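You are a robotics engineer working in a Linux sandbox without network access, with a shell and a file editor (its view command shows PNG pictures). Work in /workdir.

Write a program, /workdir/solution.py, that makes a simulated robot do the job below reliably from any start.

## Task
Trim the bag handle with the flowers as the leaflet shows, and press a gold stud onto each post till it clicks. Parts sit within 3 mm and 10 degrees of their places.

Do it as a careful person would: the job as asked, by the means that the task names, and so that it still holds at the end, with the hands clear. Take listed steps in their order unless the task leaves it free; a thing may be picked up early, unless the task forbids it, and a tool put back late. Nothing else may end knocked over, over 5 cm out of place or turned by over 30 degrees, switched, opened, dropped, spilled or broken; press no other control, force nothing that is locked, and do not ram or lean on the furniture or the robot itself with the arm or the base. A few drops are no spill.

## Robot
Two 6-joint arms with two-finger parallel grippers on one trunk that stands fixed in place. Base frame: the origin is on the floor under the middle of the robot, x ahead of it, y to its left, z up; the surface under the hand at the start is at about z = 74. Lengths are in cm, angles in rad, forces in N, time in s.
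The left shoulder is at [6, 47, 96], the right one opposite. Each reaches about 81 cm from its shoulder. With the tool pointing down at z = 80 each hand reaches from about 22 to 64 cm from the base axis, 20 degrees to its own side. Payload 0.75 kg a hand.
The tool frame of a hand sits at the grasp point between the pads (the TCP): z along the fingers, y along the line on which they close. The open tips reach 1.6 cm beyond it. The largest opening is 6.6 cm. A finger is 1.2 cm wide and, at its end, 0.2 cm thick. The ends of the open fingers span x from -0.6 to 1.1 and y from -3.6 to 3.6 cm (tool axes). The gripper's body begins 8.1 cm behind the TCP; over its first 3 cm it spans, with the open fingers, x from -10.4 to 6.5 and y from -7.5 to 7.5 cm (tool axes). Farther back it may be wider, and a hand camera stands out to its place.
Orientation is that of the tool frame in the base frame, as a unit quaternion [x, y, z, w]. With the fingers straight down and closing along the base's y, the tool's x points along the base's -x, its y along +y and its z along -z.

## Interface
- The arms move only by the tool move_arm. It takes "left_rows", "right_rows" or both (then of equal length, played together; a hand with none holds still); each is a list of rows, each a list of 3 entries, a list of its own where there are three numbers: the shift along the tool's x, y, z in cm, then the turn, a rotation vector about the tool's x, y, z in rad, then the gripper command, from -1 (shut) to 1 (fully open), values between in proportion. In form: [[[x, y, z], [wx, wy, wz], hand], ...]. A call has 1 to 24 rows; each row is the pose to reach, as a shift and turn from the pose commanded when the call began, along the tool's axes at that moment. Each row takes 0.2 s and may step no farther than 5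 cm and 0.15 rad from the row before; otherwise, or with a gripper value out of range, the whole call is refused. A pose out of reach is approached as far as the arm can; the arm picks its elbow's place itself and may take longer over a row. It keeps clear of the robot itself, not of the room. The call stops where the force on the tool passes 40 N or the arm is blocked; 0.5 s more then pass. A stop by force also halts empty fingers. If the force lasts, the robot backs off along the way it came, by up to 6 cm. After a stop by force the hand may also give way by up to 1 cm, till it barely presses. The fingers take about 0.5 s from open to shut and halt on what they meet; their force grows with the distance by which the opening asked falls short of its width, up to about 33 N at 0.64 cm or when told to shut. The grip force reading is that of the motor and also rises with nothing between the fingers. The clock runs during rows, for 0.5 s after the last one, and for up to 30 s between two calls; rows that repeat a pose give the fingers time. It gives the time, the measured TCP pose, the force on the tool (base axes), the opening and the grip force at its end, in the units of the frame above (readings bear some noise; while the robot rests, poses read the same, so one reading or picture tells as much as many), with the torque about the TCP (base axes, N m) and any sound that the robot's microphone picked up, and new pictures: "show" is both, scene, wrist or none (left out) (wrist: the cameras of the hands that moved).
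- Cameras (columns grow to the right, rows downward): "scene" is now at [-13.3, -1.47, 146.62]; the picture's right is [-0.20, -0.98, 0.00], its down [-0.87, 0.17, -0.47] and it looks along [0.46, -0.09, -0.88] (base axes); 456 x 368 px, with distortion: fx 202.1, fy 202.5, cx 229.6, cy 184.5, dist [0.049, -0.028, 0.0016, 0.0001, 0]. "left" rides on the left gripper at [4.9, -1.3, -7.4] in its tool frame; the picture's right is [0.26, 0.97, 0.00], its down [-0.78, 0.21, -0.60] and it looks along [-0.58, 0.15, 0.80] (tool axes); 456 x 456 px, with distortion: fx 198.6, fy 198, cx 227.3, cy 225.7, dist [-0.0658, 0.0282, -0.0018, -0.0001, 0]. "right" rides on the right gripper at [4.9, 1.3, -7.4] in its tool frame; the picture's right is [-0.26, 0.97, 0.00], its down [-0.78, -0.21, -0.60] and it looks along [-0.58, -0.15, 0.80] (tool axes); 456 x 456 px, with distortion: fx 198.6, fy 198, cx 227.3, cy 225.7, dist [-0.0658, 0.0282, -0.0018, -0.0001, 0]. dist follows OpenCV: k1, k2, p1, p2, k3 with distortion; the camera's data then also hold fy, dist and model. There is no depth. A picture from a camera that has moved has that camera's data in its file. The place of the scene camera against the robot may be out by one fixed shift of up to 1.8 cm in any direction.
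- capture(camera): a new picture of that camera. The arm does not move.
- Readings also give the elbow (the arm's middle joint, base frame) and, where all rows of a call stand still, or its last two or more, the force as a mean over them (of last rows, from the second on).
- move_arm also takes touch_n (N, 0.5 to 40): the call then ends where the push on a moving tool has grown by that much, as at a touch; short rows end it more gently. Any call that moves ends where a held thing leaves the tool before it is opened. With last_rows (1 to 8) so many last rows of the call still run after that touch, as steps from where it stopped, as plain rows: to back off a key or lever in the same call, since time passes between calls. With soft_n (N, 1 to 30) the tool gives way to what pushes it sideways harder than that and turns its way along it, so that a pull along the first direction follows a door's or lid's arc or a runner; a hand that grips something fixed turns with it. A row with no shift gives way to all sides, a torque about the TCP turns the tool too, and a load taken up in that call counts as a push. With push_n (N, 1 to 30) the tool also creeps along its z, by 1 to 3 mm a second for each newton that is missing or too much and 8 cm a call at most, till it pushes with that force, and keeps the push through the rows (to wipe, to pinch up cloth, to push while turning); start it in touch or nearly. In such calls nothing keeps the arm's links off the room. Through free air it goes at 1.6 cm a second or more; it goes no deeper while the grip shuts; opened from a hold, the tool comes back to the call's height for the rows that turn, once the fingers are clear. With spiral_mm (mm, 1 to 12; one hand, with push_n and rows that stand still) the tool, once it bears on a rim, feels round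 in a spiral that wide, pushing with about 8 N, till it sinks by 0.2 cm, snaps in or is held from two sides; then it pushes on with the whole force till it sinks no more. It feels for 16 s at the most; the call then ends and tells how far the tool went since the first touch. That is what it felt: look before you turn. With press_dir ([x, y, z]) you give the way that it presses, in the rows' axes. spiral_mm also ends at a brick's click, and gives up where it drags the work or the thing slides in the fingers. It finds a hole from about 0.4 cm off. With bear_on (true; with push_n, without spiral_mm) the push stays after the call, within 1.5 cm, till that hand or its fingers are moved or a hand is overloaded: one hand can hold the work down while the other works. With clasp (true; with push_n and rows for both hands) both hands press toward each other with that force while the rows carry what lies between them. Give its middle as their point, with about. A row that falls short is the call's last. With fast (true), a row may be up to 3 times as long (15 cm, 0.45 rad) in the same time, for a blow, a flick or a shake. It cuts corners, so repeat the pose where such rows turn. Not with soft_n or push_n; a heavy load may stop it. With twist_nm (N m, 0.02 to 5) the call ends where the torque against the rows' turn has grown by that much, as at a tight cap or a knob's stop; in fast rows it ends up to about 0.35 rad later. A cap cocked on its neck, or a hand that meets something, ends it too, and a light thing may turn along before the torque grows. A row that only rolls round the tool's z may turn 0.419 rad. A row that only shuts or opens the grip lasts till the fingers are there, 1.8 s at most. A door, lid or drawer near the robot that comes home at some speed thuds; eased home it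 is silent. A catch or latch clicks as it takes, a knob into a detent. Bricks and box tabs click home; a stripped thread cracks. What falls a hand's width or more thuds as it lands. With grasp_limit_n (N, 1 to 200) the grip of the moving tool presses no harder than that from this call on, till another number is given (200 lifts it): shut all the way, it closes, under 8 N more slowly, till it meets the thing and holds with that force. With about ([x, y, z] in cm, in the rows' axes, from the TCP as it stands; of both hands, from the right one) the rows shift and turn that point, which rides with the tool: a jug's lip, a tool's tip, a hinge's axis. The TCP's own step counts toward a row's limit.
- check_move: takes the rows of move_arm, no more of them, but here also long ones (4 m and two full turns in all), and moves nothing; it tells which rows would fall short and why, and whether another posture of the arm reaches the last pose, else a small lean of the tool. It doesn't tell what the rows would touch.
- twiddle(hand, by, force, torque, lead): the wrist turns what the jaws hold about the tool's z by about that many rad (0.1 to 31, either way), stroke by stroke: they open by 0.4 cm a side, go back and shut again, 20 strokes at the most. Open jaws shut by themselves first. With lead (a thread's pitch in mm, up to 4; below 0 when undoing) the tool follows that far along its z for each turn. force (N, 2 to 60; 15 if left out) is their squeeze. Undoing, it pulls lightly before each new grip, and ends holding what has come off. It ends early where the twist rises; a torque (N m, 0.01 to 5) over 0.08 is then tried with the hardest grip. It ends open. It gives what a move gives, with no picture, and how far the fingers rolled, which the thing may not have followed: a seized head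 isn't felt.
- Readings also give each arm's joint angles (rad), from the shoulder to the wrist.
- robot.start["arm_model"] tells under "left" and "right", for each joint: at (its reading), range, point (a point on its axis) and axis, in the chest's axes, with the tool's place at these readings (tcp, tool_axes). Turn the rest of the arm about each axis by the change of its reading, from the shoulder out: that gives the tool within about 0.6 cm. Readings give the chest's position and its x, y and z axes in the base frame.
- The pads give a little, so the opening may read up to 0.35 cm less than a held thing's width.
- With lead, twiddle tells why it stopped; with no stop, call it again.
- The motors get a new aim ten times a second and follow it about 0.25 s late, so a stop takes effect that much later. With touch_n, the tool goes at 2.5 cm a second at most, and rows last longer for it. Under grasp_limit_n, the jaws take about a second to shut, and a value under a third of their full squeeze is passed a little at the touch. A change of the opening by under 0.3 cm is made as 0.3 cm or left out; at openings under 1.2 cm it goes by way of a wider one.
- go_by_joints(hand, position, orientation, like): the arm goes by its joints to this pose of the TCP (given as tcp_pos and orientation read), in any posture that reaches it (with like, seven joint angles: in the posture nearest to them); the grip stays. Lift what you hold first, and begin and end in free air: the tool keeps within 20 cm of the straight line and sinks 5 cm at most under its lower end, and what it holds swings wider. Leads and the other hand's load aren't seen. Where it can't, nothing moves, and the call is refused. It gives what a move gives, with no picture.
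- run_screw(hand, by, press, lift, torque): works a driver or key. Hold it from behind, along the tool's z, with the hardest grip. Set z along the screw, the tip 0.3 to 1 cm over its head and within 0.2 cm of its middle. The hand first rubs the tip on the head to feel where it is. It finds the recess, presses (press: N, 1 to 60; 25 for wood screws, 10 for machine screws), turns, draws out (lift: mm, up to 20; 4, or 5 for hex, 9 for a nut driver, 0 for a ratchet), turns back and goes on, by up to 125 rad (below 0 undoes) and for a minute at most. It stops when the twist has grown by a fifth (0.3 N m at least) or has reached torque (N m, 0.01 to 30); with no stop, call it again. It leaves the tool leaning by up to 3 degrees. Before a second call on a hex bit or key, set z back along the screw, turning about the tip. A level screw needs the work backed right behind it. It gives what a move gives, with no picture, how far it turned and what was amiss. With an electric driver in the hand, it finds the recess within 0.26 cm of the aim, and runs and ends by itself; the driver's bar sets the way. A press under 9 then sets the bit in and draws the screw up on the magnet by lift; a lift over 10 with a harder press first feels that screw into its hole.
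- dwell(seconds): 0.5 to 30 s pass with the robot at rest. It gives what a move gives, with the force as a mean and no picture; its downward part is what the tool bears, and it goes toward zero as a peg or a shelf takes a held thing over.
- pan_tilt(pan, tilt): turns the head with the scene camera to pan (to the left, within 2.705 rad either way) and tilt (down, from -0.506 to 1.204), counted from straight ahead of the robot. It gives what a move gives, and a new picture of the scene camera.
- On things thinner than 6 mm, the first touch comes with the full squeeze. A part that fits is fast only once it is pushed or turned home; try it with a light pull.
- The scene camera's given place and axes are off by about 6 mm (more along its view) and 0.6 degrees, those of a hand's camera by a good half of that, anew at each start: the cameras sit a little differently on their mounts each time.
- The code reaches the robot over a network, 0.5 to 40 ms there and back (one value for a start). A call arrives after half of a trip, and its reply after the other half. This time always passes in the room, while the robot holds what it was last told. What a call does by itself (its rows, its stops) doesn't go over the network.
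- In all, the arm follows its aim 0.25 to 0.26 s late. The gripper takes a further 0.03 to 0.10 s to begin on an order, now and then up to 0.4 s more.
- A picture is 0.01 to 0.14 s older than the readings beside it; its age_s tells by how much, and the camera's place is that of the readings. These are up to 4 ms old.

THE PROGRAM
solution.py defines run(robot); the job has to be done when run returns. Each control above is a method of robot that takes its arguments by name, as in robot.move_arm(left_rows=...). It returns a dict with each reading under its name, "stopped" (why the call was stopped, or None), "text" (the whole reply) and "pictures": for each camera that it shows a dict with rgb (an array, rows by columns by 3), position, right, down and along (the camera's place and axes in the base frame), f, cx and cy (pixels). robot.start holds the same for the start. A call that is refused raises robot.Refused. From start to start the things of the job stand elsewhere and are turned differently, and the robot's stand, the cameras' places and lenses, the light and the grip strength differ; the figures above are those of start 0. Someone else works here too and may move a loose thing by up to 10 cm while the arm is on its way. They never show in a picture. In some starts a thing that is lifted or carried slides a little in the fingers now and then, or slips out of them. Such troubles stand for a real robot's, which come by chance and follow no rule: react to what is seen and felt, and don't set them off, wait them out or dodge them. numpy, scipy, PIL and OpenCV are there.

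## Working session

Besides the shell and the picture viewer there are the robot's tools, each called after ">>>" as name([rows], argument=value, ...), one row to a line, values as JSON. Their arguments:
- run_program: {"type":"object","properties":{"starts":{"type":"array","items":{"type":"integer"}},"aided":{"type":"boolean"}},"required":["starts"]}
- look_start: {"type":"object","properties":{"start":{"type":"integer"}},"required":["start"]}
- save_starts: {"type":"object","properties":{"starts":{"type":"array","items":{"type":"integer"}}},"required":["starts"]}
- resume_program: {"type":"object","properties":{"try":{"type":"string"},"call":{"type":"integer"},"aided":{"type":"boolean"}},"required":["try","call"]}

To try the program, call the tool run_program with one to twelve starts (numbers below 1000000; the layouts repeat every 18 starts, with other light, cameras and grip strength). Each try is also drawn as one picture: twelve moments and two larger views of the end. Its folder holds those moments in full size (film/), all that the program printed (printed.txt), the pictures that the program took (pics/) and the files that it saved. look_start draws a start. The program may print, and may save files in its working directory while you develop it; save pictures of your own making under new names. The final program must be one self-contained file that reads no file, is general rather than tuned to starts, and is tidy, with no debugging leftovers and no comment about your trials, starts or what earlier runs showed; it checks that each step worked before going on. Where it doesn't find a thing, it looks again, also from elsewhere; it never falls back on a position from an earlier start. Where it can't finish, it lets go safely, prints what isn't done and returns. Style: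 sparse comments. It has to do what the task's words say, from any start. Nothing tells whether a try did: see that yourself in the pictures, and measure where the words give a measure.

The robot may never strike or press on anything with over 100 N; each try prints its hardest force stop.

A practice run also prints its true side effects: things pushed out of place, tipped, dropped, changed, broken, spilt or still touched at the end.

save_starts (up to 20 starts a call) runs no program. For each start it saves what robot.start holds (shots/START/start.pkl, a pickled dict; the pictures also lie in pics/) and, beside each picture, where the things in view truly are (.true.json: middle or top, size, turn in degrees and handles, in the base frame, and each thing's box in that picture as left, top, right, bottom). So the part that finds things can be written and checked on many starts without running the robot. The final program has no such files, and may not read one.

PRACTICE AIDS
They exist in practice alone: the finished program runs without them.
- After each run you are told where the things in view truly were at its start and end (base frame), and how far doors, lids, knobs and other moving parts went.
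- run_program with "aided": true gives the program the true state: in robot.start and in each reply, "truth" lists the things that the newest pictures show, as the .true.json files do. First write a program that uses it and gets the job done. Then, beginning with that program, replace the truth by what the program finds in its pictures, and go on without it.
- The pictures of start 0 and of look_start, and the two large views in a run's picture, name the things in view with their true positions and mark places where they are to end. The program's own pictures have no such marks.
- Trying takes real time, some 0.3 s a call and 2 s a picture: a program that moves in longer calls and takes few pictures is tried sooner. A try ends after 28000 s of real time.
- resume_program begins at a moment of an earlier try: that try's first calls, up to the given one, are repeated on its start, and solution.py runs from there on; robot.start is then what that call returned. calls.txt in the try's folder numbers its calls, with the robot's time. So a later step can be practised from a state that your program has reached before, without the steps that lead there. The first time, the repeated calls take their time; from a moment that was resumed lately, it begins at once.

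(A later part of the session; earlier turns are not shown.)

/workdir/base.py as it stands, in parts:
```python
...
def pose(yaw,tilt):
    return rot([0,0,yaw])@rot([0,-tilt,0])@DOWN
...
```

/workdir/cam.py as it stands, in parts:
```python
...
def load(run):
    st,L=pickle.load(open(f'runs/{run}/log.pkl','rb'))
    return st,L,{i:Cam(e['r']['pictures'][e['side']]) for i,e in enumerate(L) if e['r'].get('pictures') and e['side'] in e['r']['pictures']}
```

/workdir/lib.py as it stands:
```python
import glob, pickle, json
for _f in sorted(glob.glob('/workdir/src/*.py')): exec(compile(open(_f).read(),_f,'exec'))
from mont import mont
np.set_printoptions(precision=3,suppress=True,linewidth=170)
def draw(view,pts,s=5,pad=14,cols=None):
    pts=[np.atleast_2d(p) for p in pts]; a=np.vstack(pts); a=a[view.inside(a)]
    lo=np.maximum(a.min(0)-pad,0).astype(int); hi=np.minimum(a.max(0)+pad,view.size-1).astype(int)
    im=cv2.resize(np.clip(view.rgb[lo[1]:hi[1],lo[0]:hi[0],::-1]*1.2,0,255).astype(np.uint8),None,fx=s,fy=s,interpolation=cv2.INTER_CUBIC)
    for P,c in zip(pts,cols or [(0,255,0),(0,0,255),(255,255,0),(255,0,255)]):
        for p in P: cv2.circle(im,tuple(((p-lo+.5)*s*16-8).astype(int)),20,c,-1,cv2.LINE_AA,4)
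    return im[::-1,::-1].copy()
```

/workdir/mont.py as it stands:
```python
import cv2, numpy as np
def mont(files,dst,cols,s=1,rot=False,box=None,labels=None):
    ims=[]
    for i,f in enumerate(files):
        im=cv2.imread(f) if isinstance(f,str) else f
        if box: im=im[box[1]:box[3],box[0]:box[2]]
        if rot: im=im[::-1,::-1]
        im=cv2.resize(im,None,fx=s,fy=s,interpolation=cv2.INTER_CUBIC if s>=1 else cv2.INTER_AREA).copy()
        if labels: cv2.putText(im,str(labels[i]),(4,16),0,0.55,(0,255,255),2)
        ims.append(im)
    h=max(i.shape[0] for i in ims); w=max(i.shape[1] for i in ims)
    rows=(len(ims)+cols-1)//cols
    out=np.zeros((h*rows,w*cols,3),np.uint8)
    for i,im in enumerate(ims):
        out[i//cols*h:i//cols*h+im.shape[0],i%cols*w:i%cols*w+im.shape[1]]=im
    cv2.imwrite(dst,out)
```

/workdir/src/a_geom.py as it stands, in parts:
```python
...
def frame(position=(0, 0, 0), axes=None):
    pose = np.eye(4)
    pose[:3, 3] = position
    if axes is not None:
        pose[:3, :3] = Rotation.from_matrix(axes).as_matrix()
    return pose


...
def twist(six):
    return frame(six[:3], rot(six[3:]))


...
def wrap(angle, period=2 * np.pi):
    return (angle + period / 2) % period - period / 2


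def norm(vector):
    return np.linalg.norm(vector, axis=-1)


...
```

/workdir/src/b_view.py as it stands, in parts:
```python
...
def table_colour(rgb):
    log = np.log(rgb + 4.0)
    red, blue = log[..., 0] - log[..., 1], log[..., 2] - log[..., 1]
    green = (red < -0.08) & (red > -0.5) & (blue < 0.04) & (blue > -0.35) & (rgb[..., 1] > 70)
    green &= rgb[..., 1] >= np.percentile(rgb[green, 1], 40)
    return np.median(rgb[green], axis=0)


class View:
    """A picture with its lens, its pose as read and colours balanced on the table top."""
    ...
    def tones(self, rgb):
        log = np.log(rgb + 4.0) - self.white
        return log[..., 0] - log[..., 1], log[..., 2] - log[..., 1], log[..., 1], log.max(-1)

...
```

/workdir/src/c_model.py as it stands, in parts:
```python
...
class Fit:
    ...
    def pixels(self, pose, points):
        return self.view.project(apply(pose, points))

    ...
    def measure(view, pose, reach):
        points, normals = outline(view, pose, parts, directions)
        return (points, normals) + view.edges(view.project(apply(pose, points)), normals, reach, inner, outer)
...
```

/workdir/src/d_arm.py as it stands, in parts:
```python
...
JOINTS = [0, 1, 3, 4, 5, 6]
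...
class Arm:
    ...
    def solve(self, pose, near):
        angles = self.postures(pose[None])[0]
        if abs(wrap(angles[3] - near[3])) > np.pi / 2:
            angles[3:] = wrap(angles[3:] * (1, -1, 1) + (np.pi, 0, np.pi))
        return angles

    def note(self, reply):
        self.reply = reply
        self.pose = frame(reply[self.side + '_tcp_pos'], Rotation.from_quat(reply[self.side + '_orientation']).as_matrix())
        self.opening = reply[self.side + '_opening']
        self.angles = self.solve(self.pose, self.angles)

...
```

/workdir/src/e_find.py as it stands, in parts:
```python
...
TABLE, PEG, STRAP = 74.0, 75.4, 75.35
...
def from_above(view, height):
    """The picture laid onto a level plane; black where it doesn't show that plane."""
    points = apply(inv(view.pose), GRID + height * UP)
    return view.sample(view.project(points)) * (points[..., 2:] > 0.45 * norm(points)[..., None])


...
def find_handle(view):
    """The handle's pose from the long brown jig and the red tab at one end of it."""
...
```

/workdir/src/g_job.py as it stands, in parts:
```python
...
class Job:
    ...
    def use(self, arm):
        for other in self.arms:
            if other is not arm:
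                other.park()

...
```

>>> run_program(starts=[8,14], aided=true)

```text
start 8: the program ran to its end; ended at 165 s after 42 calls; force stops 0; side effects: none; picture: runs/014_start8/film.png
truly, at the start (base frame, cm): large flower middle [41.0, 17.0, 75.8], turned -47.0 degrees; large flower middle [33.6, 22.1, 75.8], turned -98.0 degrees; large flower middle [40.0, 9.1, 75.8], turned -30.0 degrees; large flower middle [31.5, 6.2, 75.8], turned -64.0 degrees; large flower middle [32.6, 14.2, 75.8], turned -81.0 degrees; small flower middle [32.3, -22.3, 75.8], turned -84.0 degrees; small flower middle [38.2, -26.8, 75.8], turned -33.0 degrees; small flower middle [33.5, -15.8, 75.8], turned -101.0 degrees; small flower middle [39.4, -20.3, 75.8], turned -50.0 degrees; small flower middle [31.0, -28.8, 75.8], turned -67.0 degrees; press stud middle [25.1, -12.3, 74.7], turned 109.0 degrees; press stud middle [33.8, 39.2, 74.7], turned 19.0 degrees; press stud middle [38.6, -7.6, 74.7], turned -106.0 degrees; press stud middle [29.1, -9.4, 74.7], turned -6.0 degrees; large peg board middle [36.5, 13.6, 75.0], turned -98.0 degrees; bag handle middle [49.5, 2.0, 75.9], turned -90.0 degrees
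truly, at the end (base frame, cm): large flower middle [42.7, 13.1, 75.0], turned -120.0 degrees; large flower middle [33.7, 22.1, 75.8], turned -98.0 degrees; large flower middle [40.0, 9.1, 75.8], turned -30.0 degrees; large flower middle [31.5, 6.2, 75.8], turned -64.0 degrees; large flower middle [32.6, 14.2, 75.8], turned -81.0 degrees; small flower middle [32.3, -22.3, 75.8], turned -84.0 degrees; small flower middle [38.2, -26.8, 75.8], turned -33.0 degrees; small flower middle [33.5, -15.8, 75.8], turned -101.0 degrees; small flower middle [39.4, -20.3, 75.8], turned -50.0 degrees; small flower middle [31.0, -28.8, 75.8], turned -67.0 degrees; press stud middle [25.1, -12.3, 74.7], turned 109.0 degrees; press stud middle [38.6, -7.6, 74.7], turned -106.0 degrees; press stud middle [29.1, -9.4, 74.7], turned -6.0 degrees; letter c stamp middle [37.4, -48.7, 76.0], turned -90.0 degrees; letter e stamp middle [43.6, -48.7, 76.0], turned -90.0 degrees; letter a stamp middle [37.4, -53.9, 76.0], turned -90.0 degrees
19 snag the handle is lost from sight
21 snag the handle is lost from sight
23 snag the handle is lost from sight
25 snag the handle is lost from sight
27 snag the handle is lost from sight
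29 snag the handle is lost from sight
31 snag the handle is lost from sight
33 snag the handle is lost from sight
35 snag the handle is lost from sight
37 snag the handle is lost from sight
39 snag the handle is lost from sight
41 snag the handle is lost from sight
Not done: the large pink flower would not go onto post 1
calls 42 cpu 10

start 14: the program ran to its end; ended at 465 s after 212 calls; force stops 0; side effects: none; picture: runs/014_start14/film.png
truly, at the start (base frame, cm): large flower middle [50.6, 22.6, 75.8], turned -47.0 degrees; large flower middle [43.2, 27.7, 75.8], turned -98.0 degrees; large flower middle [49.5, 14.7, 75.8], turned -30.0 degrees; large flower middle [41.0, 11.9, 75.8], turned -64.0 degrees; large flower middle [42.1, 19.8, 75.8], turned -81.0 degrees; small flower middle [42.8, -20.7, 75.8], turned -68.0 degrees; small flower middle [49.8, -23.3, 75.8], turned -17.0 degrees; small flower middle [42.2, -14.1, 75.8], turned -85.0 degrees; small flower middle [49.1, -16.8, 75.8], turned -34.0 degrees; small flower middle [43.5, -27.3, 75.8], turned -51.0 degrees; press stud middle [37.7, 34.6, 74.7], turned 67.0 degrees; press stud middle [38.0, -1.6, 74.7], turned -106.0 degrees; press stud middle [49.6, -4.2, 74.7], turned 179.0 degrees; press stud middle [34.1, 24.5, 74.7], turned -36.0 degrees; press stud middle [53.7, -4.1, 74.7], turned 90.0 degrees; large peg board middle [46.1, 19.2, 75.0], turned -98.0 degrees
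truly, at the end (base frame, cm): large flower middle [59.4, 13.2, 75.8], turned 28.0 degrees; large flower middle [59.4, 7.6, 75.8], turned 145.0 degrees; large flower middle [59.4, 2.0, 75.8], turned -90.0 degrees; large flower middle [59.4, -3.6, 75.8], turned -90.0 degrees; large flower middle [59.4, -9.3, 75.8], turned 90.0 degrees; small flower middle [59.3, 13.2, 76.1], turned 125.0 degrees; small flower middle [59.3, 7.5, 76.1], turned -166.0 degrees; small flower middle [41.9, -14.3, 75.8], turned -84.0 degrees; small flower middle [48.9, -16.9, 75.8], turned -33.0 degrees; small flower middle [43.3, -27.4, 75.8], turned -50.0 degrees; press stud middle [38.0, -1.6, 74.7], turned -106.0 degrees; press stud middle [53.7, -4.1, 74.7], turned 90.0 degrees; small peg board middle [45.9, -20.5, 75.0], turned -84.0 degrees; bag handle middle [59.4, 2.0, 75.9], turned -90.0 degrees; large peg board middle [46.1, 19.2, 75.0], turned -99.0 degrees; letter c stamp middle [47.4, -48.7, 76.0], turned -90.0 degrees
106 snag the large yellow flower is lost from sight
Not done: row 1 steps farther than a row can; nothing moved
lution.py", line 815, in use
    other.park()
    ~~~~~~~~~~^^
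  File "solution.py", line 560, in park
    self.move(rest, opening=OPEN)
    ~~~~~~~~~^^^^^^^^^^^^^^^^^^^^
  File "solution.py", line 533, in move
    self.send(now, grip, **({**options, 'show': 'none'} if commands else options))
    ~~~~~~~~~^^^^^^^^^^^^^^^^^^^^^^^^^^^^^^^^^^^^^^^^^^^^^^^^^^^^^^^^^^^^^^^^^^^^^
  File "solution.py", line 502, in send
    self.note(self.robot.move_arm(**{self.side + '_rows': rows}, **options))
              ~~~~~~~~~~~~~~~~~~~^^^^^^^^^^^^^^^^^^^^^^^^^^^^^^^^^^^^^^^^^^
  File "solution.py", line 1158, in call
    r = getattr(self._r, name)(**kw)
           ~~~~~~~~~~~~^^
Refused: row 1 steps farther than a row can; nothing moved

calls 212 cpu 22
```

```bash
cd /workdir; cut -c1-190 runs/014_start8/trace.txt | head -40; echo; cut -c1-190 runs/014_start14/trace.txt | sed -n '5,48p'; echo ...; cut -c1-190 runs/014_start14/trace.txt | tail -22
```

```text
5 STUDY_HANDLE
6   hndl 4 [7, 98, 0, 0, 0, 0, 0] [46.81 -9.63 75.34] d [ 0.93 -0.69 -0.01 -0.07 -2.12  2.43] rel 
6 STUDY_HANDLE
8   hndl 0 [0, 88, 0, 0, 0, 0, 0] [46.95 13.32 75.54] d [ 0.38 -0.55  0.19  0.02  0.27 -0.04] rel 
8 MOUNT the large pink flower 0
8 TAKE the large pink flower 0
8   choose left tilt 0.3 strain 0.00  [46.64 13.03 75.35]
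9   part large pink sh 0.89 [41.58 16.71 75.14] d [ 0.2   0.07 -0.26 -1.26 -0.8  -0.25] T(41.0 17.0 75.4 y-47 t0)
9   choose left tilt 0.3 strain 0.00  [46.64 13.03 75.35]
10   part large pink sh 0.80 [41.25 16.62 75.15] d [-0.34 -0.01  0.02 -0.09  0.29 -0.04] T(41.0 17.0 75.4 y-47 t0)
11   part large pink sh 0.76 [41.16 16.57 75.22] d [-0.09 -0.03  0.07  0.22 -0.58 -0.3 ] T(41.0 17.0 75.4 y-47 t0)
12   part large pink sh 0.79 [41.12 16.57 75.25] d [-0.04  0.01  0.03  0.61 -0.26  0.08] T(41.0 17.0 75.4 y-47 t0)
13   part large pink sh 0.79 [41.1  16.55 75.27] d [-0.02 -0.02  0.02  0.02 -0.21 -0.03] T(41.0 17.0 75.4 y-47 t0)
16   part large pink sh 0.72 [40.77 16.68 78.94] d [-0.01 -0.02 -0.07  0.16  0.04 -0.15] T(40.7 17.1 79.1 y-47 t1)
16   opening 4.52
16 THREAD the large pink flower 0
18   part large pink sh 0.55 [47.11 13.2  80.61] d [-0.09  0.22  0.11 -0.29  0.32 -0.36] T(47.0 13.4 80.7 y150 t2)
18   hndl 0 [14, 16, 0, 0, 0, 0, 0] [47.25 13.43 74.92] d [-0.11  0.31 -0.62  0.32 -0.03  6.48] rel [ 0.2  -0.13  5.69 -0.29  0.75 -6.87]
18 STUDY_HANDLE
19   hndl 0 [6, 80, 0, 0, 0, 0, 0] [46.96 12.82 75.56] d [0.5  0.01 0.02 0.07 0.06 0.04] rel [-0.77 -4.29 11.45 -0.62  0.05 89.06]
19 SNAG the handle is lost from sight
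19 RECOVER the large pink flower
19 THREAD the large pink flower 0
20   part large pink sh 0.63 [46.88 12.76 80.48] d [ 0.03  0.05 -0.04  0.25 -0.63 -0.21] T(46.7 13.0 80.7 y150 t2)
20   hndl 0 [13, 17, 0, 0, 0, 0, 0] [47.21 12.98 75.1 ] d [-0.16  0.25 -0.45  0.03  0.32  6.53] rel [ 0.12 -0.33  5.38 -0.41 -0.58 -6.48]
20 STUDY_HANDLE
21   hndl 0 [6, 78, 0, 0, 0, 0, 0] [46.94 12.8  75.56] d [ 0.02 -0.01  0.    0.01 -0.07 -0.03] rel [-0.33 -4.19 11.16 -0.44 -0.4  89.26]
21 SNAG the handle is lost from sight
21 RECOVER the large pink flower
21 THREAD the large pink flower 0
22   part large pink sh 0.66 [46.88 12.79 80.48] d [ 0.01 -0.   -0.04  0.43 -0.31  0.  ] T(46.7 13.0 80.7 y150 t1)
22   hndl 0 [15, 18, 0, 0, 0, 0, 0] [47.19 12.94 74.98] d [-0.14  0.24 -0.58  0.17  0.21  6.63] rel [ 0.07 -0.29  5.5  -0.15 -0.56 -6.97]
22 STUDY_HANDLE
23   hndl 0 [6, 81, 0, 0, 0, 0, 0] [46.93 12.8  75.56] d [-0.   -0.02  0.01  0.06  0.07  0.06] rel [-0.22 -4.24 11.35  0.29 -1.12 89.11]
23 SNAG the handle is lost from sight
23 RECOVER the large pink flower
23 THREAD the large pink flower 0
24   part large pink sh 0.62 [46.91 12.77 80.65] d [0.01 0.01 0.   0.06 0.21 0.09] T(46.8 13.0 80.9 y150 t1)
24   hndl 0 [13, 17, 0, 0, 0, 0, 0] [47.25 12.95 75.05] d [-0.14  0.32 -0.51  0.1   0.22  6.76] rel [ 0.09 -0.33  5.6   0.07 -0.35 -6.42]
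24 STUDY_HANDLE

8 MOUNT the large pink flower 0
8 TAKE the large pink flower 0
8   choose left tilt 0.5 strain 0.36  [60.09 12.9  75.35]
9   part large pink sh 0.89 [50.57 22.12 74.6 ] d [ 0.34  0.66 -0.8  -2.08 -0.93 -0.54] T(50.6 22.6 75.4 y-47 t0)
9   choose left tilt 0.5 strain 0.36  [60.09 12.9  75.35]
11   part large pink sh 0.68 [50.88 22.55 75.15] d [0.41 0.32 0.56 0.73 1.02 1.32] T(50.6 22.6 75.4 y-47 t0)
12   part large pink sh 0.82 [50.89 22.62 75.23] d [ 0.03  0.07  0.08  0.65 -0.19 -0.21] T(50.6 22.6 75.4 y-47 t0)
13   part large pink sh 0.91 [50.88 22.64 75.25] d [-0.    0.02  0.02 -0.07  0.17  0.24] T(50.6 22.6 75.4 y-47 t0)
14   part large pink sh 0.88 [50.89 22.65 75.26] d [ 0.01  0.01  0.01  0.01 -0.19  0.2 ] T(50.6 22.6 75.4 y-47 t0)
17   part large pink sh 0.76 [50.97 22.74 79.12] d [ 0.11 -0.12  0.02  0.37 -0.19 -0.4 ] T(50.6 22.7 79.2 y-48 t1)
17   opening 4.52
17 THREAD the large pink flower 0
18   part large pink sh 0.73 [59.19 12.22 80.42] d [-0.13 -0.05 -0.03 -0.34  0.17  0.18] T(59.1 12.4 80.3 y30 t1)
18   hndl 0 [30, 111, 0, 0, 0, 0, 0] [59.46 12.92 75.54] d [-0.42  0.19  0.14  0.31  0.08  0.44] rel [ 0.88 -0.26  4.85  0.   -0.48 -0.34]
19   part large pink sh 0.73 [59.56 12.82 78.6 ] d [-0.04  0.02 -0.01 -0.4   0.13 -0.17] T(59.5 13.0 78.5 y30 t0)
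19   hndl 0 [25, 77, 0, 0, 0, 0, 0] [59.44 12.95 75.55] d [-0.03 -0.02  0.02  0.03  0.07  0.04] rel [ 0.25  0.13  3.04  0.59 -0.25 -0.05]
20   part large pink sh 0.74 [59.37 12.94 77.55] d [ 0.06 -0.01  0.04  0.2  -0.22  0.09] T(59.3 13.1 77.4 y30 t1)
20   hndl 0 [30, 56, 0, 0, 0, 0, 0] [59.45 13.02 75.56] d [-0.07  0.01  0.01  0.03  0.02  0.04] rel [ 0.16 -0.07  1.99 -0.37  0.01  0.1 ]
21   part large pink sh 0.69 [59.59 13.06 77.35] d [-0.02 -0.01 -0.04  0.08  0.14 -0.08] T(59.5 13.2 77.3 y30 t0)
21   hndl 0 [27, 51, 0, 0, 0, 0, 0] [59.47 13.01 75.54] d [ 0.01  0.02 -0.03  0.03 -0.   -0.  ] rel [ 0.01  0.13  1.81 -0.07  0.1   0.12]
22   part large pink sh 0.71 [59.4  12.87 77.26] d [-0.02  0.02  0.03  0.08 -0.01  0.09] T(59.4 13.0 77.1 y30 t0)
22   hndl 0 [31, 54, 0, 0, 0, 0, 0] [59.44 13.   75.57] d [ 0.   -0.03  0.04  0.04 -0.01  0.  ] rel [ 0.19 -0.03  1.68 -0.11 -0.13  0.14]
23   part large pink sh 0.71 [59.43 13.03 77.22] d [-0.01 -0.01  0.01  0.    0.21 -0.02] T(59.4 13.2 77.1 y30 t0)
23   hndl 0 [31, 54, 0, 0, 0, 0, 0] [59.45 13.01 75.58] d [-0.01  0.02  0.01  0.04 -0.03 -0.02] rel [ 0.05 -0.01  1.64 -0.2  -0.07  0.18]
24   part large pink sh 0.68 [59.51 12.98 76.81] d [ 0.02  0.    0.02  0.02  0.13 -0.09] T(59.5 13.1 76.7 y30 t0)
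24   hndl 0 [29, 44, 0, 0, 0, 0, 0] [59.45 13.04 75.58] d [-0.03 -0.    0.01  0.05  0.02 -0.01] rel [ 0.11  0.07  1.22  0.1  -0.24 -0.23]
25   part large pink sh 0.57 [59.42 12.99 75.96] d [-0.01 -0.   -0.02 -0.02 -0.03  0.45] T(59.4 13.2 75.8 y30 t0)
25   hndl 0 [32, 10, 0, 0, 0, 0, 0] [59.37 13.06 75.56] d [-0.02 -0.08 -0.02  0.07 -0.02  0.08] rel [ 0.08  0.05  0.39 -0.06 -0.13  0.03]
27   hndl 0 [40, 44, 0, 0, 0, 0, 0] [59.39 12.97 75.57] d [ 0.09  0.02 -0.   -0.17 -0.02 -0.02] rel 
27   part large pink sh 0.82 [59.45 12.89 75.5 ] d [ 0.07  0.06 -0.07 -0.17  0.05 -0.01] T(59.4 13.2 75.4 y30 t0)
27 is_seated True
27 MOUNT the large blue flower 1
27 TAKE the large blue flower 1
27   choose left tilt 0.62 strain 0.60  [60.14  7.3  75.35]
29   part large blue sh 0.93 [43.3  27.12 74.61] d [ 0.55  0.54 -0.79 -2.3   0.11 -0.54] T(43.5 27.7 75.4 y-99 t0)
29   choose left tilt 0.62 strain 0.60  [60.14  7.3  75.35]
30   part large blue sh 0.69 [43.41 27.15 74.81] d [ 0.11 -0.01  0.2   0.16 -0.89 -0.28] T(43.5 27.7 75.4 y-99 t0)
31   part large blue sh 0.83 [43.32 27.21 74.84] d [-0.05  0.08  0.03  0.01  0.04 -0.03] T(43.5 27.7 75.4 y-99 t0)
32   part large blue sh 0.74 [43.29 27.3  74.86] d [-0.    0.09  0.02  0.14  0.25  0.5 ] T(43.5 27.7 75.4 y-99 t0)
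33   part large blue sh 0.74 [43.3  27.27 74.89] d [ 0.   -0.03  0.03  0.06  0.1   0.07] T(43.5 27.7 75.4 y-99 t0)
36   part large blue sh 0.74 [43.17 27.49 79.19] d [ 0.02  0.03  0.06  0.27 -0.08 -0.21] T(43.4 27.8 79.7 y-99 t1)
36   opening 4.52
36 THREAD the large blue flower 1
38   part large blue sh 0.71 [59.57  7.62 80.98] d [-0.07  0.15  0.   -0.01  0.11  0.06] T(59.6 7.8 80.8 y151 t1)
...
200   hndl 1 [25, 16, 41, 80, 20, 18, 6, 0] [59.41  7.45 75.61] d [-0.06 -0.02  0.03  0.02  0.   -0.01] rel [ 0.1  -0.08  1.44  0.17 -0.49 -0.07]
201   part small yellow sh 0.54 [59.27  7.44 77.19] d [ 0.   -0.01 -0.01 -0.51 -0.06 -0.09] T(59.1 7.6 77.0 y-162 t1)
201   hndl 1 [25, 16, 42, 83, 23, 18, 6, 0] [59.41  7.42 75.6 ] d [ 0.03 -0.   -0.01  0.   -0.03 -0.  ] rel [ 0.04 -0.13  1.59  0.3  -0.21 -0.18]
202   part small yellow sh 0.67 [59.42  7.46 77.32] d [-0.02  0.    0.01  0.69  0.14  0.11] T(59.3 7.6 77.1 y-162 t1)
202   hndl 1 [20, 18, 44, 78, 37, 20, 7, 0] [59.4   7.37 75.58] d [ 0.04 -0.01 -0.02  0.03 -0.04 -0.04] rel [-0.01  0.03  1.74 -0.46  0.6   0.22]
203   part small yellow sh 0.59 [59.46  7.35 76.77] d [ 0.02  0.02  0.01  0.13  0.05 -0.14] T(59.3 7.5 76.6 y-162 t0)
203   hndl 1 [21, 16, 37, 75, 25, 17, 0, 0] [59.4   7.44 75.58] d [-0.06 -0.    0.01 -0.06  0.13  0.08] rel [ 0.14  0.07  1.18 -0.01 -0.46  0.02]
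204   part small yellow sh 0.53 [59.49  7.33 76.41] d [-0.   -0.03 -0.06 -0.81  0.03  0.28] T(59.3 7.5 76.2 y-162 t0)
204   hndl 1 [22, 14, 35, 75, 22, 16, 0, 0] [59.4   7.45 75.58] d [-0.02 -0.   -0.    0.04  0.02  0.01] rel [ 0.16  0.1   0.82  0.63 -0.87  0.32]
206   hndl 1 [33, 18, 49, 89, 61, 40, 19, 3] [59.44  7.32 75.58] d [ 0.13  0.04 -0.   -0.07 -0.13 -0.07] rel 
206   part small yellow sh 0.86 [59.47  7.25 75.89] d [ 0.07  0.03  0.    0.33 -0.45 -1.28] T(59.3 7.5 75.7 y-166 t0)
206 is_seated True
206 MOUNT the small red flower 2
206 TAKE the small red flower 2
206   choose right tilt 0.4 strain 0.36 relay [46.  1. 74.]
208   part small red sh 0.95 [ 42.27 -13.09  74.88] d [ 0.39 -0.4  -0.52  2.64 -1.28  1.38] T(41.9 -14.3 75.4 y-84 t0)
208   choose right tilt 0.4 strain 0.36 relay [46.  1. 74.]
209 !! move_arm None ['right hand out of reach, approached as far as the arm can: row 16 (row 16: joint 6 at its end (1 is at the shoulder); short by 0.5 cm and 0.087 rad)']
210 !! move_arm None ['right hand out of reach, approached as far as the arm can: row 1 (row 1: joint 6 at its end (1 is at the shoulder); short by 0.1 cm and 0.087 rad)']
210   part small red sh 0.93 [ 42.14 -13.63  74.73] d [ 0.01 -0.56 -0.13 -1.05 -1.64 -0.68] T(41.9 -14.3 75.4 y-84 t0)
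211 REFUSED move_arm row 1 steps farther than a row can; nothing moved
212 REFUSED move_arm row 1 steps farther than a row can; nothing moved
```

```bash
cd /workdir && ls runs/014_start14/pics | sed -n '7,16p'; cat > replay.py <<'E'
from lib import *
from PIL import Image
class Fake:
    def __init__(s,st): s.start=st
class Run:
    def __init__(s,run):
        s.dir=f'/workdir/runs/{run}'
        s.st,s.L,s.F=pickle.load(open(s.dir+'/log.pkl','rb'))
        s.A={k:Arm(Fake(s.st),k) for k in ('left','right')}
        files=sorted(f for f in glob.glob(s.dir+'/pics/*.png') if not f.split('/')[-1].startswith('000_'))
        s.files={}; k=0
        for i,(n,kw,r) in enumerate(s.L):
            for cam in r.get('pictures') or {}:
                while k<len(files) and cam not in files[k]: k+=1
                if k<len(files): s.files[i+1]=(cam,files[k]); k+=1
    def rgb(s,i): return np.array(Image.open(s.files[i][1]).convert('RGB'))
    def view(s,i):
        cam=s.files[i][0]; p=dict(s.L[i-1][2]['pictures'][cam]); p['rgb']=s.rgb(i)
        if cam=='scene': return View(p,table_colour(p['rgb'].astype(float)))
        v=View(p,s.A[cam].table); v.pose=v.pose@s.A[cam].mount
        return v
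    def fits(s,i,kind=None): return [f for f in s.F if f[0]==i and kind in (None,f[1])]
    def truth(s,i): return s.L[i-1][2].get('truth') or []
def overlay(fit,s=3):
    good=[];bad=[]
    for p in fit.pieces:
        pts,n,fo,w=p.measure(fit.view,fit.pose@p.pose,2); px=fit.pixels(fit.pose@p.pose,pts)
        ok=(w>.1)&(abs(fo)<1); good.append(px[ok]); bad.append(px[~ok])
    return draw(fit.view,[np.vstack(good),np.vstack(bad)],s=s)
DEG=np.array([1,1,1,57.3,57.3,57.3])
E
cat > pics.py <<'E'
import sys
from replay import *
ims=[];lab=[]
args=sys.argv[1:]; z='z' in args; args=[a for a in args if a!='z']
for run,spec in zip(args[::2],args[1::2]):
  R=Run(run)
  for i in [i for a in spec.split(',') for i in (range(int(a.split('-')[0]),int(a.split('-')[1])+1) if '-' in a else [int(a)])]:
    if i not in R.files: continue
    im=R.rgb(i)[...,::-1]
    if R.files[i][0]!='scene':
        im=im[::-1,::-1]
        if z: im=cv2.resize(im[190:400,110:350],None,fx=1.4,fy=1.4,interpolation=cv2.INTER_CUBIC)
    ims.append(im.copy()); lab.append(i)
mont(ims,'v/a.png',min(len(ims),4 if z else 3),1,False,None,lab)
E
python3 - <<'E'
from replay import *
R=Run('014_start14')
for i in range(205,211):
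    r=R.L[i-1][2]; print(i,R.L[i-1][0],list(R.L[i-1][1])[:1],r.get('right_joint angles'),r.get('right_tcp_pos'))
print(len(R.files), len(glob.glob(R.dir+'/pics/*.png')))
R=Run('014_start8'); v=R.view(5); print(find_handle(v))
rgb=from_above(v,STRAP-.5); red,blue,_,light=v.tones(rgb)
m=((red > 0.22) & (red - blue > 0.6) & (light > -1.6))
a=np.hstack([np.clip(rgb[...,::-1],0,255).astype(np.uint8),np.dstack([m*255]*3).astype(np.uint8)])[::-1,::-1]
cv2.imwrite('v/a.png',a)
E
```

```text
006_scene.json
006_scene.png
007_right.json
007_right.png
010_left.json
010_left.png
011_left.json
011_left.png
015_left.json
015_left.png
205 move_arm ['left_rows'] [0.354, -0.337, 0.0, 1.979, 0.003, 1.499, 0.354] [30.03, -38.06, 104.19]
206 move_arm ['left_rows'] [0.354, -0.337, 0.0, 1.979, 0.003, 1.499, 0.354] [30.03, -38.06, 104.19]
207 move_arm ['left_rows'] [0.354, -0.337, 0.0, 1.977, 0.003, 1.499, 0.354] [30.03, -38.06, 104.19]
208 move_arm ['right_rows'] [0.951, 0.689, 0.0, 1.229, -0.386, 1.375, 1.998] [40.67, -11.12, 86.8]
209 move_arm ['right_rows'] [0.778, 0.944, 0.0, 0.834, -0.007, 1.738, 3.058] [41.57, -12.14, 83.95]
210 move_arm ['right_rows'] [0.775, 0.946, 0.0, 0.833, -0.003, 1.738, 3.058] [41.65, -12.14, 83.97]
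136 139
[[-0.    1.    0.   47.5 ]
 [-1.   -0.    0.    2.5 ]
 [ 0.    0.    1.   75.35]
 [ 0.    0.    0.    1.  ]]
```

View /workdir/v/a.png

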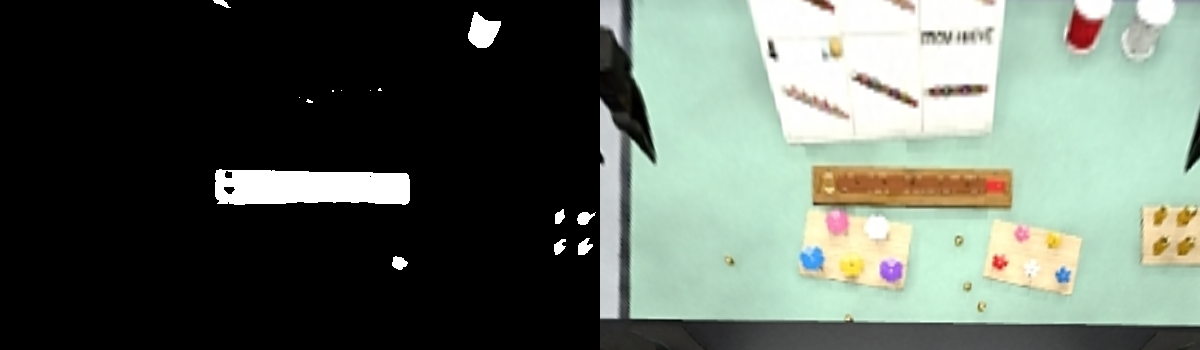

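```bash
cd /workdir && cat > t_lead.py <<'E'
from replay import *
import sys
def leads(run):
    R=Run(run); out=[]
    cmd={}; 
    for s,a in R.A.items(): cmd[s]=None
    for i,(n,kw,r) in enumerate(R.L):
        for s,a in R.A.items():
            if n=='go_by_joints' and kw['hand']==s and r:
                cmd[s]=frame(kw['position'],Rotation.from_quat(kw['orientation']).as_matrix()); a.note(r)
            elif n=='move_arm' and s+'_rows' in kw and r:
                q0=a.angles; a.note(r)
                if cmd[s] is None: continue
                qs=[a.solve(cmd[s]@twist(np.r_[row[0],row[1]]),a.angles) for row in kw[s+'_rows']]
                row=kw[s+'_rows'][-1]; c0=a.solve(cmd[s],a.angles); cmd[s]=cmd[s]@twist(np.r_[row[0],row[1]])
                out.append((i+1,s,norm((a.pose-a.base)[:2,3]),a.angles-q0,qs[-1]-a.angles,qs[-1]-c0,len(qs),a.angles.copy(),a.pose[2,3]))
    return out
if __name__=='__main__':
  for o in leads(sys.argv[1]):
    if int(sys.argv[2])<=o[0]<=int(sys.argv[3]): print(o[0],o[1][0],'%.0f'%o[2],o[6],'moved',' '.join('%6.1f'%x for x in 1000*o[3]),' lead',' '.join('%6.1f'%x for x in 1000*o[4]))
E
python3 t_lead.py 014_start14 9 62
```

```text
9 l 52 15 moved  -17.7  150.3 -221.9   38.4  553.0 -936.3  lead    1.6   -9.2  -10.3    2.1    1.4  -10.1
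10 l 51 24 moved  356.6 -258.8  637.4 -1132.1 -887.1 3102.3  lead    0.8   -7.0  -12.4   -0.5    1.1    0.6
11 l 51 12 moved  104.2  201.7 -326.7   32.3  524.1  721.0  lead    2.4   -9.6  -11.8   -0.7    5.5    1.2
12 l 51 4 moved   10.3   46.3  -12.9   -8.6  -14.3    5.4  lead    1.2   -4.2  -16.9   -4.5   -0.7   -6.8
13 l 51 4 moved   -2.5   29.0   -7.8    2.4  -15.7    1.0  lead   -5.3   -6.3  -16.6    4.0   -1.1   -5.0
14 l 51 4 moved   -0.1   11.8   -5.1   -1.9   -2.8    3.5  lead   -4.8   -7.7  -12.6   -4.8   -4.9   -2.4
15 l 51 3 moved   -1.0    3.7   -5.8    0.3   -0.8    1.4  lead   -3.8  -11.4   -6.8   -5.1   -4.1   -3.8
16 l 51 6 moved    0.1  -36.1    1.0   16.8   33.7  -27.4  lead    2.4  -38.5    2.6   -1.3    2.6   -5.2
17 l 51 6 moved    0.5  -41.5   -5.4   24.2   44.1  -39.4  lead    0.6  -36.6  -13.3   -5.6    3.1    0.3
18 l 63 18 moved -278.2   85.8 -206.7  578.7 -479.0 -1918.2  lead   -2.4   -6.9  -19.9    6.8    7.8   -6.7
19 l 63 4 moved    9.3   31.1    5.5   12.6  -35.2   -6.1  lead    2.7   -6.7   -1.6   -1.9   -4.2    3.8
20 l 63 4 moved    1.0   18.0    0.4   -9.9   -7.2    4.9  lead    2.7   -5.9  -15.4    2.0   -3.0   -2.2
21 l 63 4 moved    1.4    4.5   -1.3   12.8   -6.8   -7.7  lead    2.1   -8.1    2.2   -5.5  -10.9    7.5
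22 l 63 4 moved   -3.1   -1.1    8.2   -2.9  -10.6   -0.6  lead   -1.4  -18.2   -3.1   -3.9   -3.5    4.5
23 l 63 4 moved    1.4   -0.0    0.8    4.5    2.3   -1.7  lead    3.3  -35.8   -0.3   -3.0   -9.1    9.1
24 l 63 5 moved   -0.5    9.1    0.2    1.3  -14.9    4.9  lead   -2.4   -7.0   -0.8    1.1   -5.1    1.3
25 l 63 7 moved   -0.0   13.6    3.5   -1.8  -15.2    3.1  lead   -3.5   -4.9   -6.5   10.8   -4.2  -11.8
26 l 63 3 moved   -0.9    1.3    1.3    6.1   -3.8   -5.5  lead   -2.6   -6.2   -7.8    4.7   -0.5   -6.3
27 l 63 7 moved   -2.2  -53.0    1.5   -7.6   52.6   10.6  lead   -0.1  -40.0  -15.3   -0.5    4.7   -2.6
28 l 63 4 moved    0.7  -13.7   -2.0   -5.3   15.2    6.6  lead   -0.9  -39.1  -12.2    0.2    2.4   -0.6
29 l 43 21 moved -301.4 -257.0  385.6  588.8  705.2 -2107.1  lead   -2.1  -33.4    3.5    1.6   -0.1   -1.0
30 l 42 8 moved  157.5  101.0  -41.9  -88.6    5.1 -209.6  lead    2.2   -9.3   -9.5   -1.6    4.5    0.7
31 l 42 4 moved   -6.4   47.1    8.5   24.7  -53.3  -41.6  lead   -1.7   -3.7   -2.9    3.4    4.2    0.1
32 l 42 4 moved   -0.2   34.5   -1.7    6.4  -14.0  -15.1  lead    4.3  -10.7   -5.0    2.2   -3.0    0.1
33 l 42 4 moved    6.0    6.2   -1.4   -8.7   -4.8    1.2  lead    1.8   -5.7  -12.9    0.9   -0.8   -5.0
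34 l 42 3 moved   -0.5    2.9   -1.9    0.7    0.3   -5.6  lead    2.3   -8.6  -11.0    0.2   -1.0    0.7
35 l 42 6 moved    1.7  -38.8    5.0   -9.6   33.0   25.4  lead    2.1  -34.8    2.4    1.0    5.0    1.8
36 l 42 6 moved    0.3  -51.1   -6.5   -9.1   59.3   33.9  lead    1.8  -36.0   -6.8   -1.7    1.2   -0.2
37 l 66 24 moved   56.2  205.0 -454.9 -360.1 -771.5 2109.2  lead    3.9   -3.7  -23.2   -7.2    4.8    7.4
38 l 66 1 moved    1.0    0.8   -2.8   -1.6    1.8    2.3  lead    3.4   -3.5  -22.6   -9.3    3.7   10.9
39 l 66 5 moved   -3.9   47.8   -2.9  -10.0  -43.7    4.3  lead   -1.8   -9.4  -12.5   -4.6   -7.9    5.8
40 l 66 4 moved    1.9   16.5   -2.2   -6.0   -8.8    6.7  lead    5.3  -11.5    2.2  -12.9  -12.0   15.9
41 l 66 4 moved    1.9   -0.6    4.7    4.1   -8.2   -3.4  lead    3.1   -8.6    1.7   -4.4  -12.4    8.2
42 l 66 4 moved   -1.1    0.5    7.2   -3.7  -10.6    9.4  lead   -2.2   -9.6    0.4    7.1   -9.8   -7.7
43 l 66 6 moved   -0.2    7.6    9.3    5.4  -24.2   -8.0  lead   -0.9   -6.8   -6.9    3.4    0.2   -3.4
44 l 66 6 moved    3.7   11.7    0.5   -3.9  -13.5    3.4  lead    0.7   -4.5  -16.3   10.2   -2.0   -9.3
45 l 66 3 moved   -0.2    2.6   -1.4    3.3    2.5    1.5  lead    0.9   -7.1  -14.9    6.9   -4.5  -10.8
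46 l 66 6 moved    0.5  -56.6    6.3  -12.7   52.9   14.8  lead    0.4  -40.6   -9.1   -6.3   -2.9    5.2
47 l 66 4 moved   -0.4  -10.6    0.6   -3.0   13.9   -1.6  lead    0.8  -43.4  -11.8   -4.7   -2.8    9.1
48 l 55 21 moved  369.4   40.9 -196.3 -785.6  986.4 2182.5  lead    2.0   -4.2  -20.2    0.1    7.7    7.0
49 l 55 24 moved -499.1 -317.0  722.9 -1535.0 -2059.6 -331.1  lead   -0.4   -4.3  -19.0   -8.3   -8.8    2.4
50 l 55 9 moved  -86.9  183.3 -336.8 -178.2 -481.7 -280.6  lead   -2.9   -3.3  -21.0    3.6   -8.5   -3.4
51 l 55 5 moved  -10.5   29.1   51.8   68.8  104.4 -105.4  lead    0.8   -7.6    0.7    8.6    4.8   -1.8
52 l 55 4 moved    4.4   18.1   19.2   26.5   27.4  -33.2  lead    2.4   -5.5   -4.6    0.0   -4.9    1.1
53 l 54 4 moved   -2.3   10.4    0.9   -4.3   -6.2   -7.2  lead   -2.0   -7.1   -0.5    5.3   -4.7   -4.6
54 l 54 4 moved   10.9  -11.4   33.7   15.6   42.0    3.2  lead    1.5  -39.4    1.7    5.5    3.3    0.8
55 l 54 4 moved   -3.2  -11.5   12.0    1.3    6.4   -4.3  lead   -2.4  -34.4   -4.5   -0.5   -3.8   -2.4
56 l 54 3 moved   -1.6   -1.9    1.1   -0.9   -1.5   -0.2  lead   -0.8  -32.4   -5.6    0.4   -2.3   -2.2
57 l 54 6 moved    2.7  -43.3   10.6  -16.7  -17.9   31.3  lead    2.3  -34.0   -4.6   -2.2   -7.6    2.6
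58 l 54 6 moved    1.3  -52.7    1.8  -34.4  -37.7   49.9  lead    1.0  -34.6  -11.1    6.3   -1.6   -2.0
59 l 70 15 moved  146.8  261.5 -569.2 -675.2  351.6 1556.7  lead    2.4  -10.3   -9.4   -0.5    9.5    2.2
60 l 70 5 moved   -4.2   44.3   -2.4   12.5   48.2  -13.8  lead   -1.2  -11.2   -8.0   -4.9    6.8    6.3
61 l 70 4 moved   -2.7    7.0   16.8   15.7   19.6   -5.5  lead   -1.6   -6.4   -3.5    0.4    9.7    2.4
62 l 70 4 moved    3.9    5.7    4.1  -22.5   13.5   13.9  lead    3.5   -8.2   -4.8   -0.7    3.5    1.9
```

```bash
cd /workdir && python3 - <<'E'
from t_lead import *
import matplotlib; matplotlib.use('Agg'); import matplotlib.pyplot as plt
o=leads('014_start14')
fig,ax=plt.subplots(2,3,figsize=(15,8))
m=np.array([x[3] for x in o])*1000; l=np.array([x[4] for x in o])*1000; lev=np.array([x[2] for x in o]); side=np.array([x[1]=='left' for x in o])
for j,a in enumerate(ax.flat):
    for s,mk in ((side,'o'),(~side,'x')): a.scatter(np.arcsinh(m[s,j]/2),l[s,j],c=lev[s],marker=mk,vmin=35,vmax=72,s=14)
    a.grid(); a.set_title(j)
plt.tight_layout(); plt.savefig('v/a.png',dpi=80)
R=Run('014_start14'); print({k:v for k,v in R.L[21][2].items() if k not in('truth','pictures','text')})
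E
```

```text
Traceback (most recent call last):
  File "<stdin>", line 2, in <module>
ModuleNotFoundError: No module named 'matplotlib'
```

```bash
cd /workdir && cat > plot.py <<'E'
import cv2,numpy as np
def scatter(x,y,c=None,title='',w=440,h=330,xl=None,yl=None):
    im=np.full((h,w,3),255,np.uint8); x=np.array(x,float); y=np.array(y,float)
    xl=xl or (x.min(),x.max()+1e-9); yl=yl or (y.min(),y.max()+1e-9)
    X=lambda v:int(35+(v-xl[0])/(xl[1]-xl[0])*(w-45)); Y=lambda v:int(h-20-(v-yl[0])/(yl[1]-yl[0])*(h-35))
    def ticks(l):
        s=10**np.floor(np.log10((l[1]-l[0])/2.5)); s*=[k for k in (1,2,5,10) if (l[1]-l[0])/(s*k)<9][0]
        return np.arange(np.ceil(l[0]/s),np.floor(l[1]/s)+1)*s
    for t in ticks(xl): cv2.line(im,(X(t),10),(X(t),h-20),(215,)*3 if t else (90,)*3); cv2.putText(im,'%g'%t,(X(t)-8,h-5),0,.38,(0,0,0))
    for t in ticks(yl): cv2.line(im,(35,Y(t)),(w-10,Y(t)),(215,)*3 if t else (90,)*3); cv2.putText(im,'%g'%t,(2,Y(t)+4),0,.38,(0,0,0))
    c=np.zeros(len(x)) if c is None else np.array(c,float); cc=cv2.applyColorMap((255*(c-c.min())/(np.ptp(c)+1e-9)).astype(np.uint8)[:,None],cv2.COLORMAP_JET)[:,0]
    for a,b,k in zip(x,y,cc): cv2.circle(im,(X(a),Y(b)),2,k.tolist(),-1)
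    cv2.putText(im,title,(45,22),0,.5,(0,0,0)); return im
def grid(ims,cols=3,dst='v/a.png'):
    while len(ims)%cols: ims.append(ims[0]*0)
    cv2.imwrite(dst,np.vstack([np.hstack(ims[i:i+cols]) for i in range(0,len(ims),cols)]))
E
python3 - <<'E'
from t_lead import *
from plot import *
o=leads('014_start14')
m=np.array([x[3] for x in o])*1000; l=np.array([x[4] for x in o])*1000; lev=np.array([x[2] for x in o]); side=np.array([x[1]=='left' for x in o])
grid([scatter(np.arcsinh(m[:,j]/2),l[:,j],lev,'joint %d'%j) for j in range(6)])
R=Run('014_start14'); print({k:v for k,v in R.L[21][2].items() if k not in('truth','pictures','text')}); print(R.L[21][2]['pictures'])
E
```

```text
{'stopped': None, 'time': 56.5, 'left_tcp_pos': [59.09, 13.06, 79.26], 'left_orientation': [0.232, 0.937, -0.081, 0.248], 'left_wrist_force': [-0.4, -0.1, 0.0], 'left_moment': [-0.06, -0.11, -0.02], 'left_opening': 4.52, 'left_gripper_force': 18.5, 'left_joint angles': [0.571, 0.864, 0.0, 1.21, -0.014, 0.543, 0.096], 'left_elbow': [28.38, 32.6, 111.0], 'right_tcp_pos': [29.97, -38.08, 103.83], 'right_orientation': [-0.001, 1.0, 0.0, -0.001], 'right_wrist_force': [0.3, 1.0, -0.3], 'right_moment': [0.05, -0.06, 0.0], 'right_opening': 6.59, 'right_gripper_force': 0.0, 'right_joint angles': [0.356, -0.337, 0.0, 1.99, 0.0, 1.492, 0.353], 'right_elbow': [2.01, -48.5, 126.28], "left joints allow a turn about the tool's z of": [3.142, -2.967], 'chest position': [0.02, 0.0, 96.01], 'chest axes': [[1.0, 0.0, 0.0], [0.0, 1.0, 0.0], [0.0, 0.0, 1.0]], 'head pan, tilt': [0.0, 0.932]}
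{'left': {'position': array([51.68, 15.77, 83.15]), 'right': array([ 0.264,  0.951, -0.163]), 'down': array([0.439, 0.032, 0.898]), 'along': array([ 0.859, -0.308, -0.409]), 'f': 198.6, 'cx': 227.3, 'cy': 225.7, 'fy': 198.0, 'dist': array([-0.066,  0.028, -0.002, -0.   ,  0.   ]), 'model': 'radial', 'age_s': 0.046}}
```

View /workdir/v/a.png

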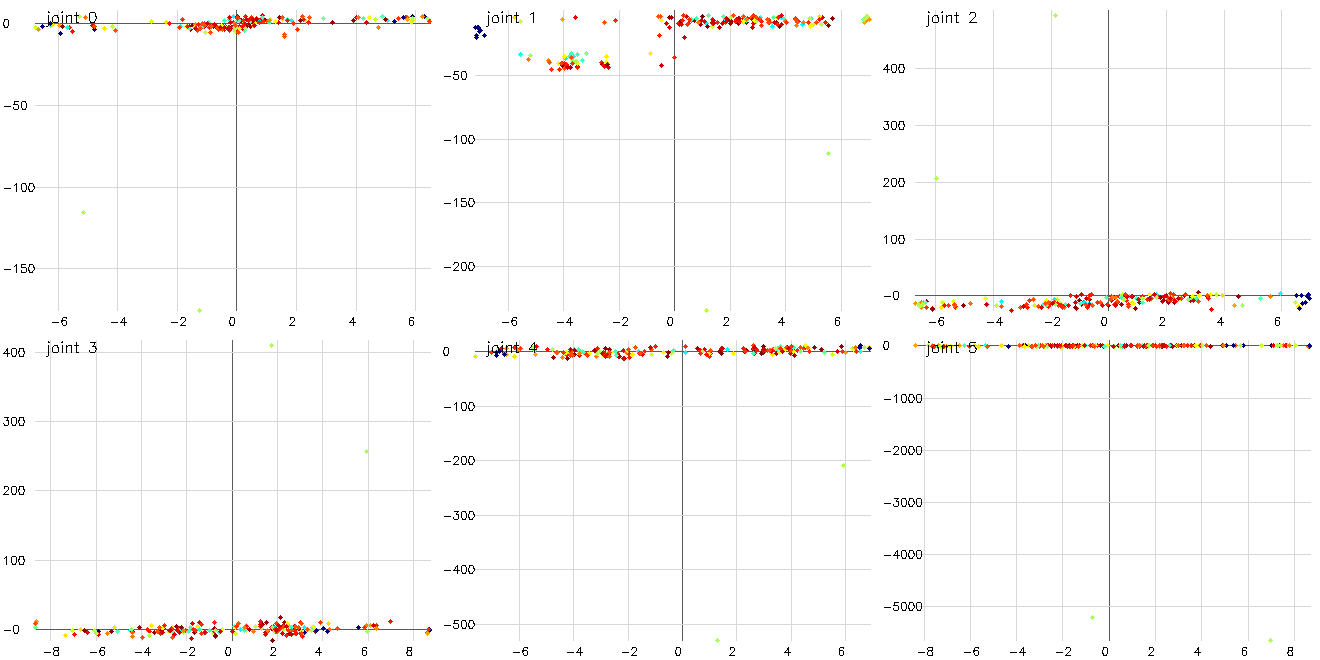

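```bash
cd /workdir && cat > t_lead.py <<'E'
from replay import *
import sys
SG={'left':np.array([-1,1,1,-1,1,-1]),'right':np.array([1,1,1,1,1,1])}
def leads(run):
    R=Run(run); out=[]
    for s,a in R.A.items():
        cmd=None; rows=[]
        for i,(n,kw,r) in enumerate(R.L):
            if n=='go_by_joints' and kw['hand']==s and r:
                cmd=frame(kw['position'],Rotation.from_quat(kw['orientation']).as_matrix()); a.note(r); prev=np.array(r[s+'_joint angles'])[JOINTS]*SG[s]
            elif n=='move_arm' and s+'_rows' in kw and r:
                a.note(r); rd=np.array(r[s+'_joint angles'])[JOINTS]*SG[s]
                if cmd is not None:
                    qs=[a.solve(cmd@twist(np.r_[row[0],row[1]]),a.angles) for row in kw[s+'_rows']]
                    row=kw[s+'_rows'][-1]; cmd=cmd@twist(np.r_[row[0],row[1]])
                    rows.append([i+1,s,norm((a.pose-a.base)[:2,3]),rd-prev,qs[-1],rd,len(qs),a.angles.copy(),a.pose[2,3]])
                prev=rd
        if not rows: continue
        off=np.median([wrap(x[7]-x[5]) for x in rows],axis=0); sd=np.std([np.clip(wrap(x[7]-x[5]-off),-.02,.02) for x in rows],axis=0)
        print(s,'offset',off,'sd',1000*sd)
        for x in rows: x[5]=x[5]+off; x[4]=wrap(x[4]-x[5])
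        out+=rows
    return out
if __name__=='__main__':
  from plot import *
  o=[x for r in sys.argv[1:] for x in leads(r) if x[6]<9]
  m=np.array([x[3] for x in o])*1000; l=np.array([x[4] for x in o])*1000; lev=np.array([x[2] for x in o])
  grid([scatter(np.arcsinh(m[:,j]/2),l[:,j],lev,'joint %d'%j,xl=(-5,5),yl=(-50,5) if j==1 else (-25,15)) for j in range(6)])
E
python3 t_lead.py 014_start14
```

```text
left offset [-0.    -1.375 -0.194 -0.002 -1.221  3.137] sd [ 0.724  1.034  1.679 12.872 19.619 10.947]
right offset [ 0.    -1.375 -0.196 -0.    -0.001  0.001] sd [0.576 0.884 1.637 2.071 1.788 2.275]
```

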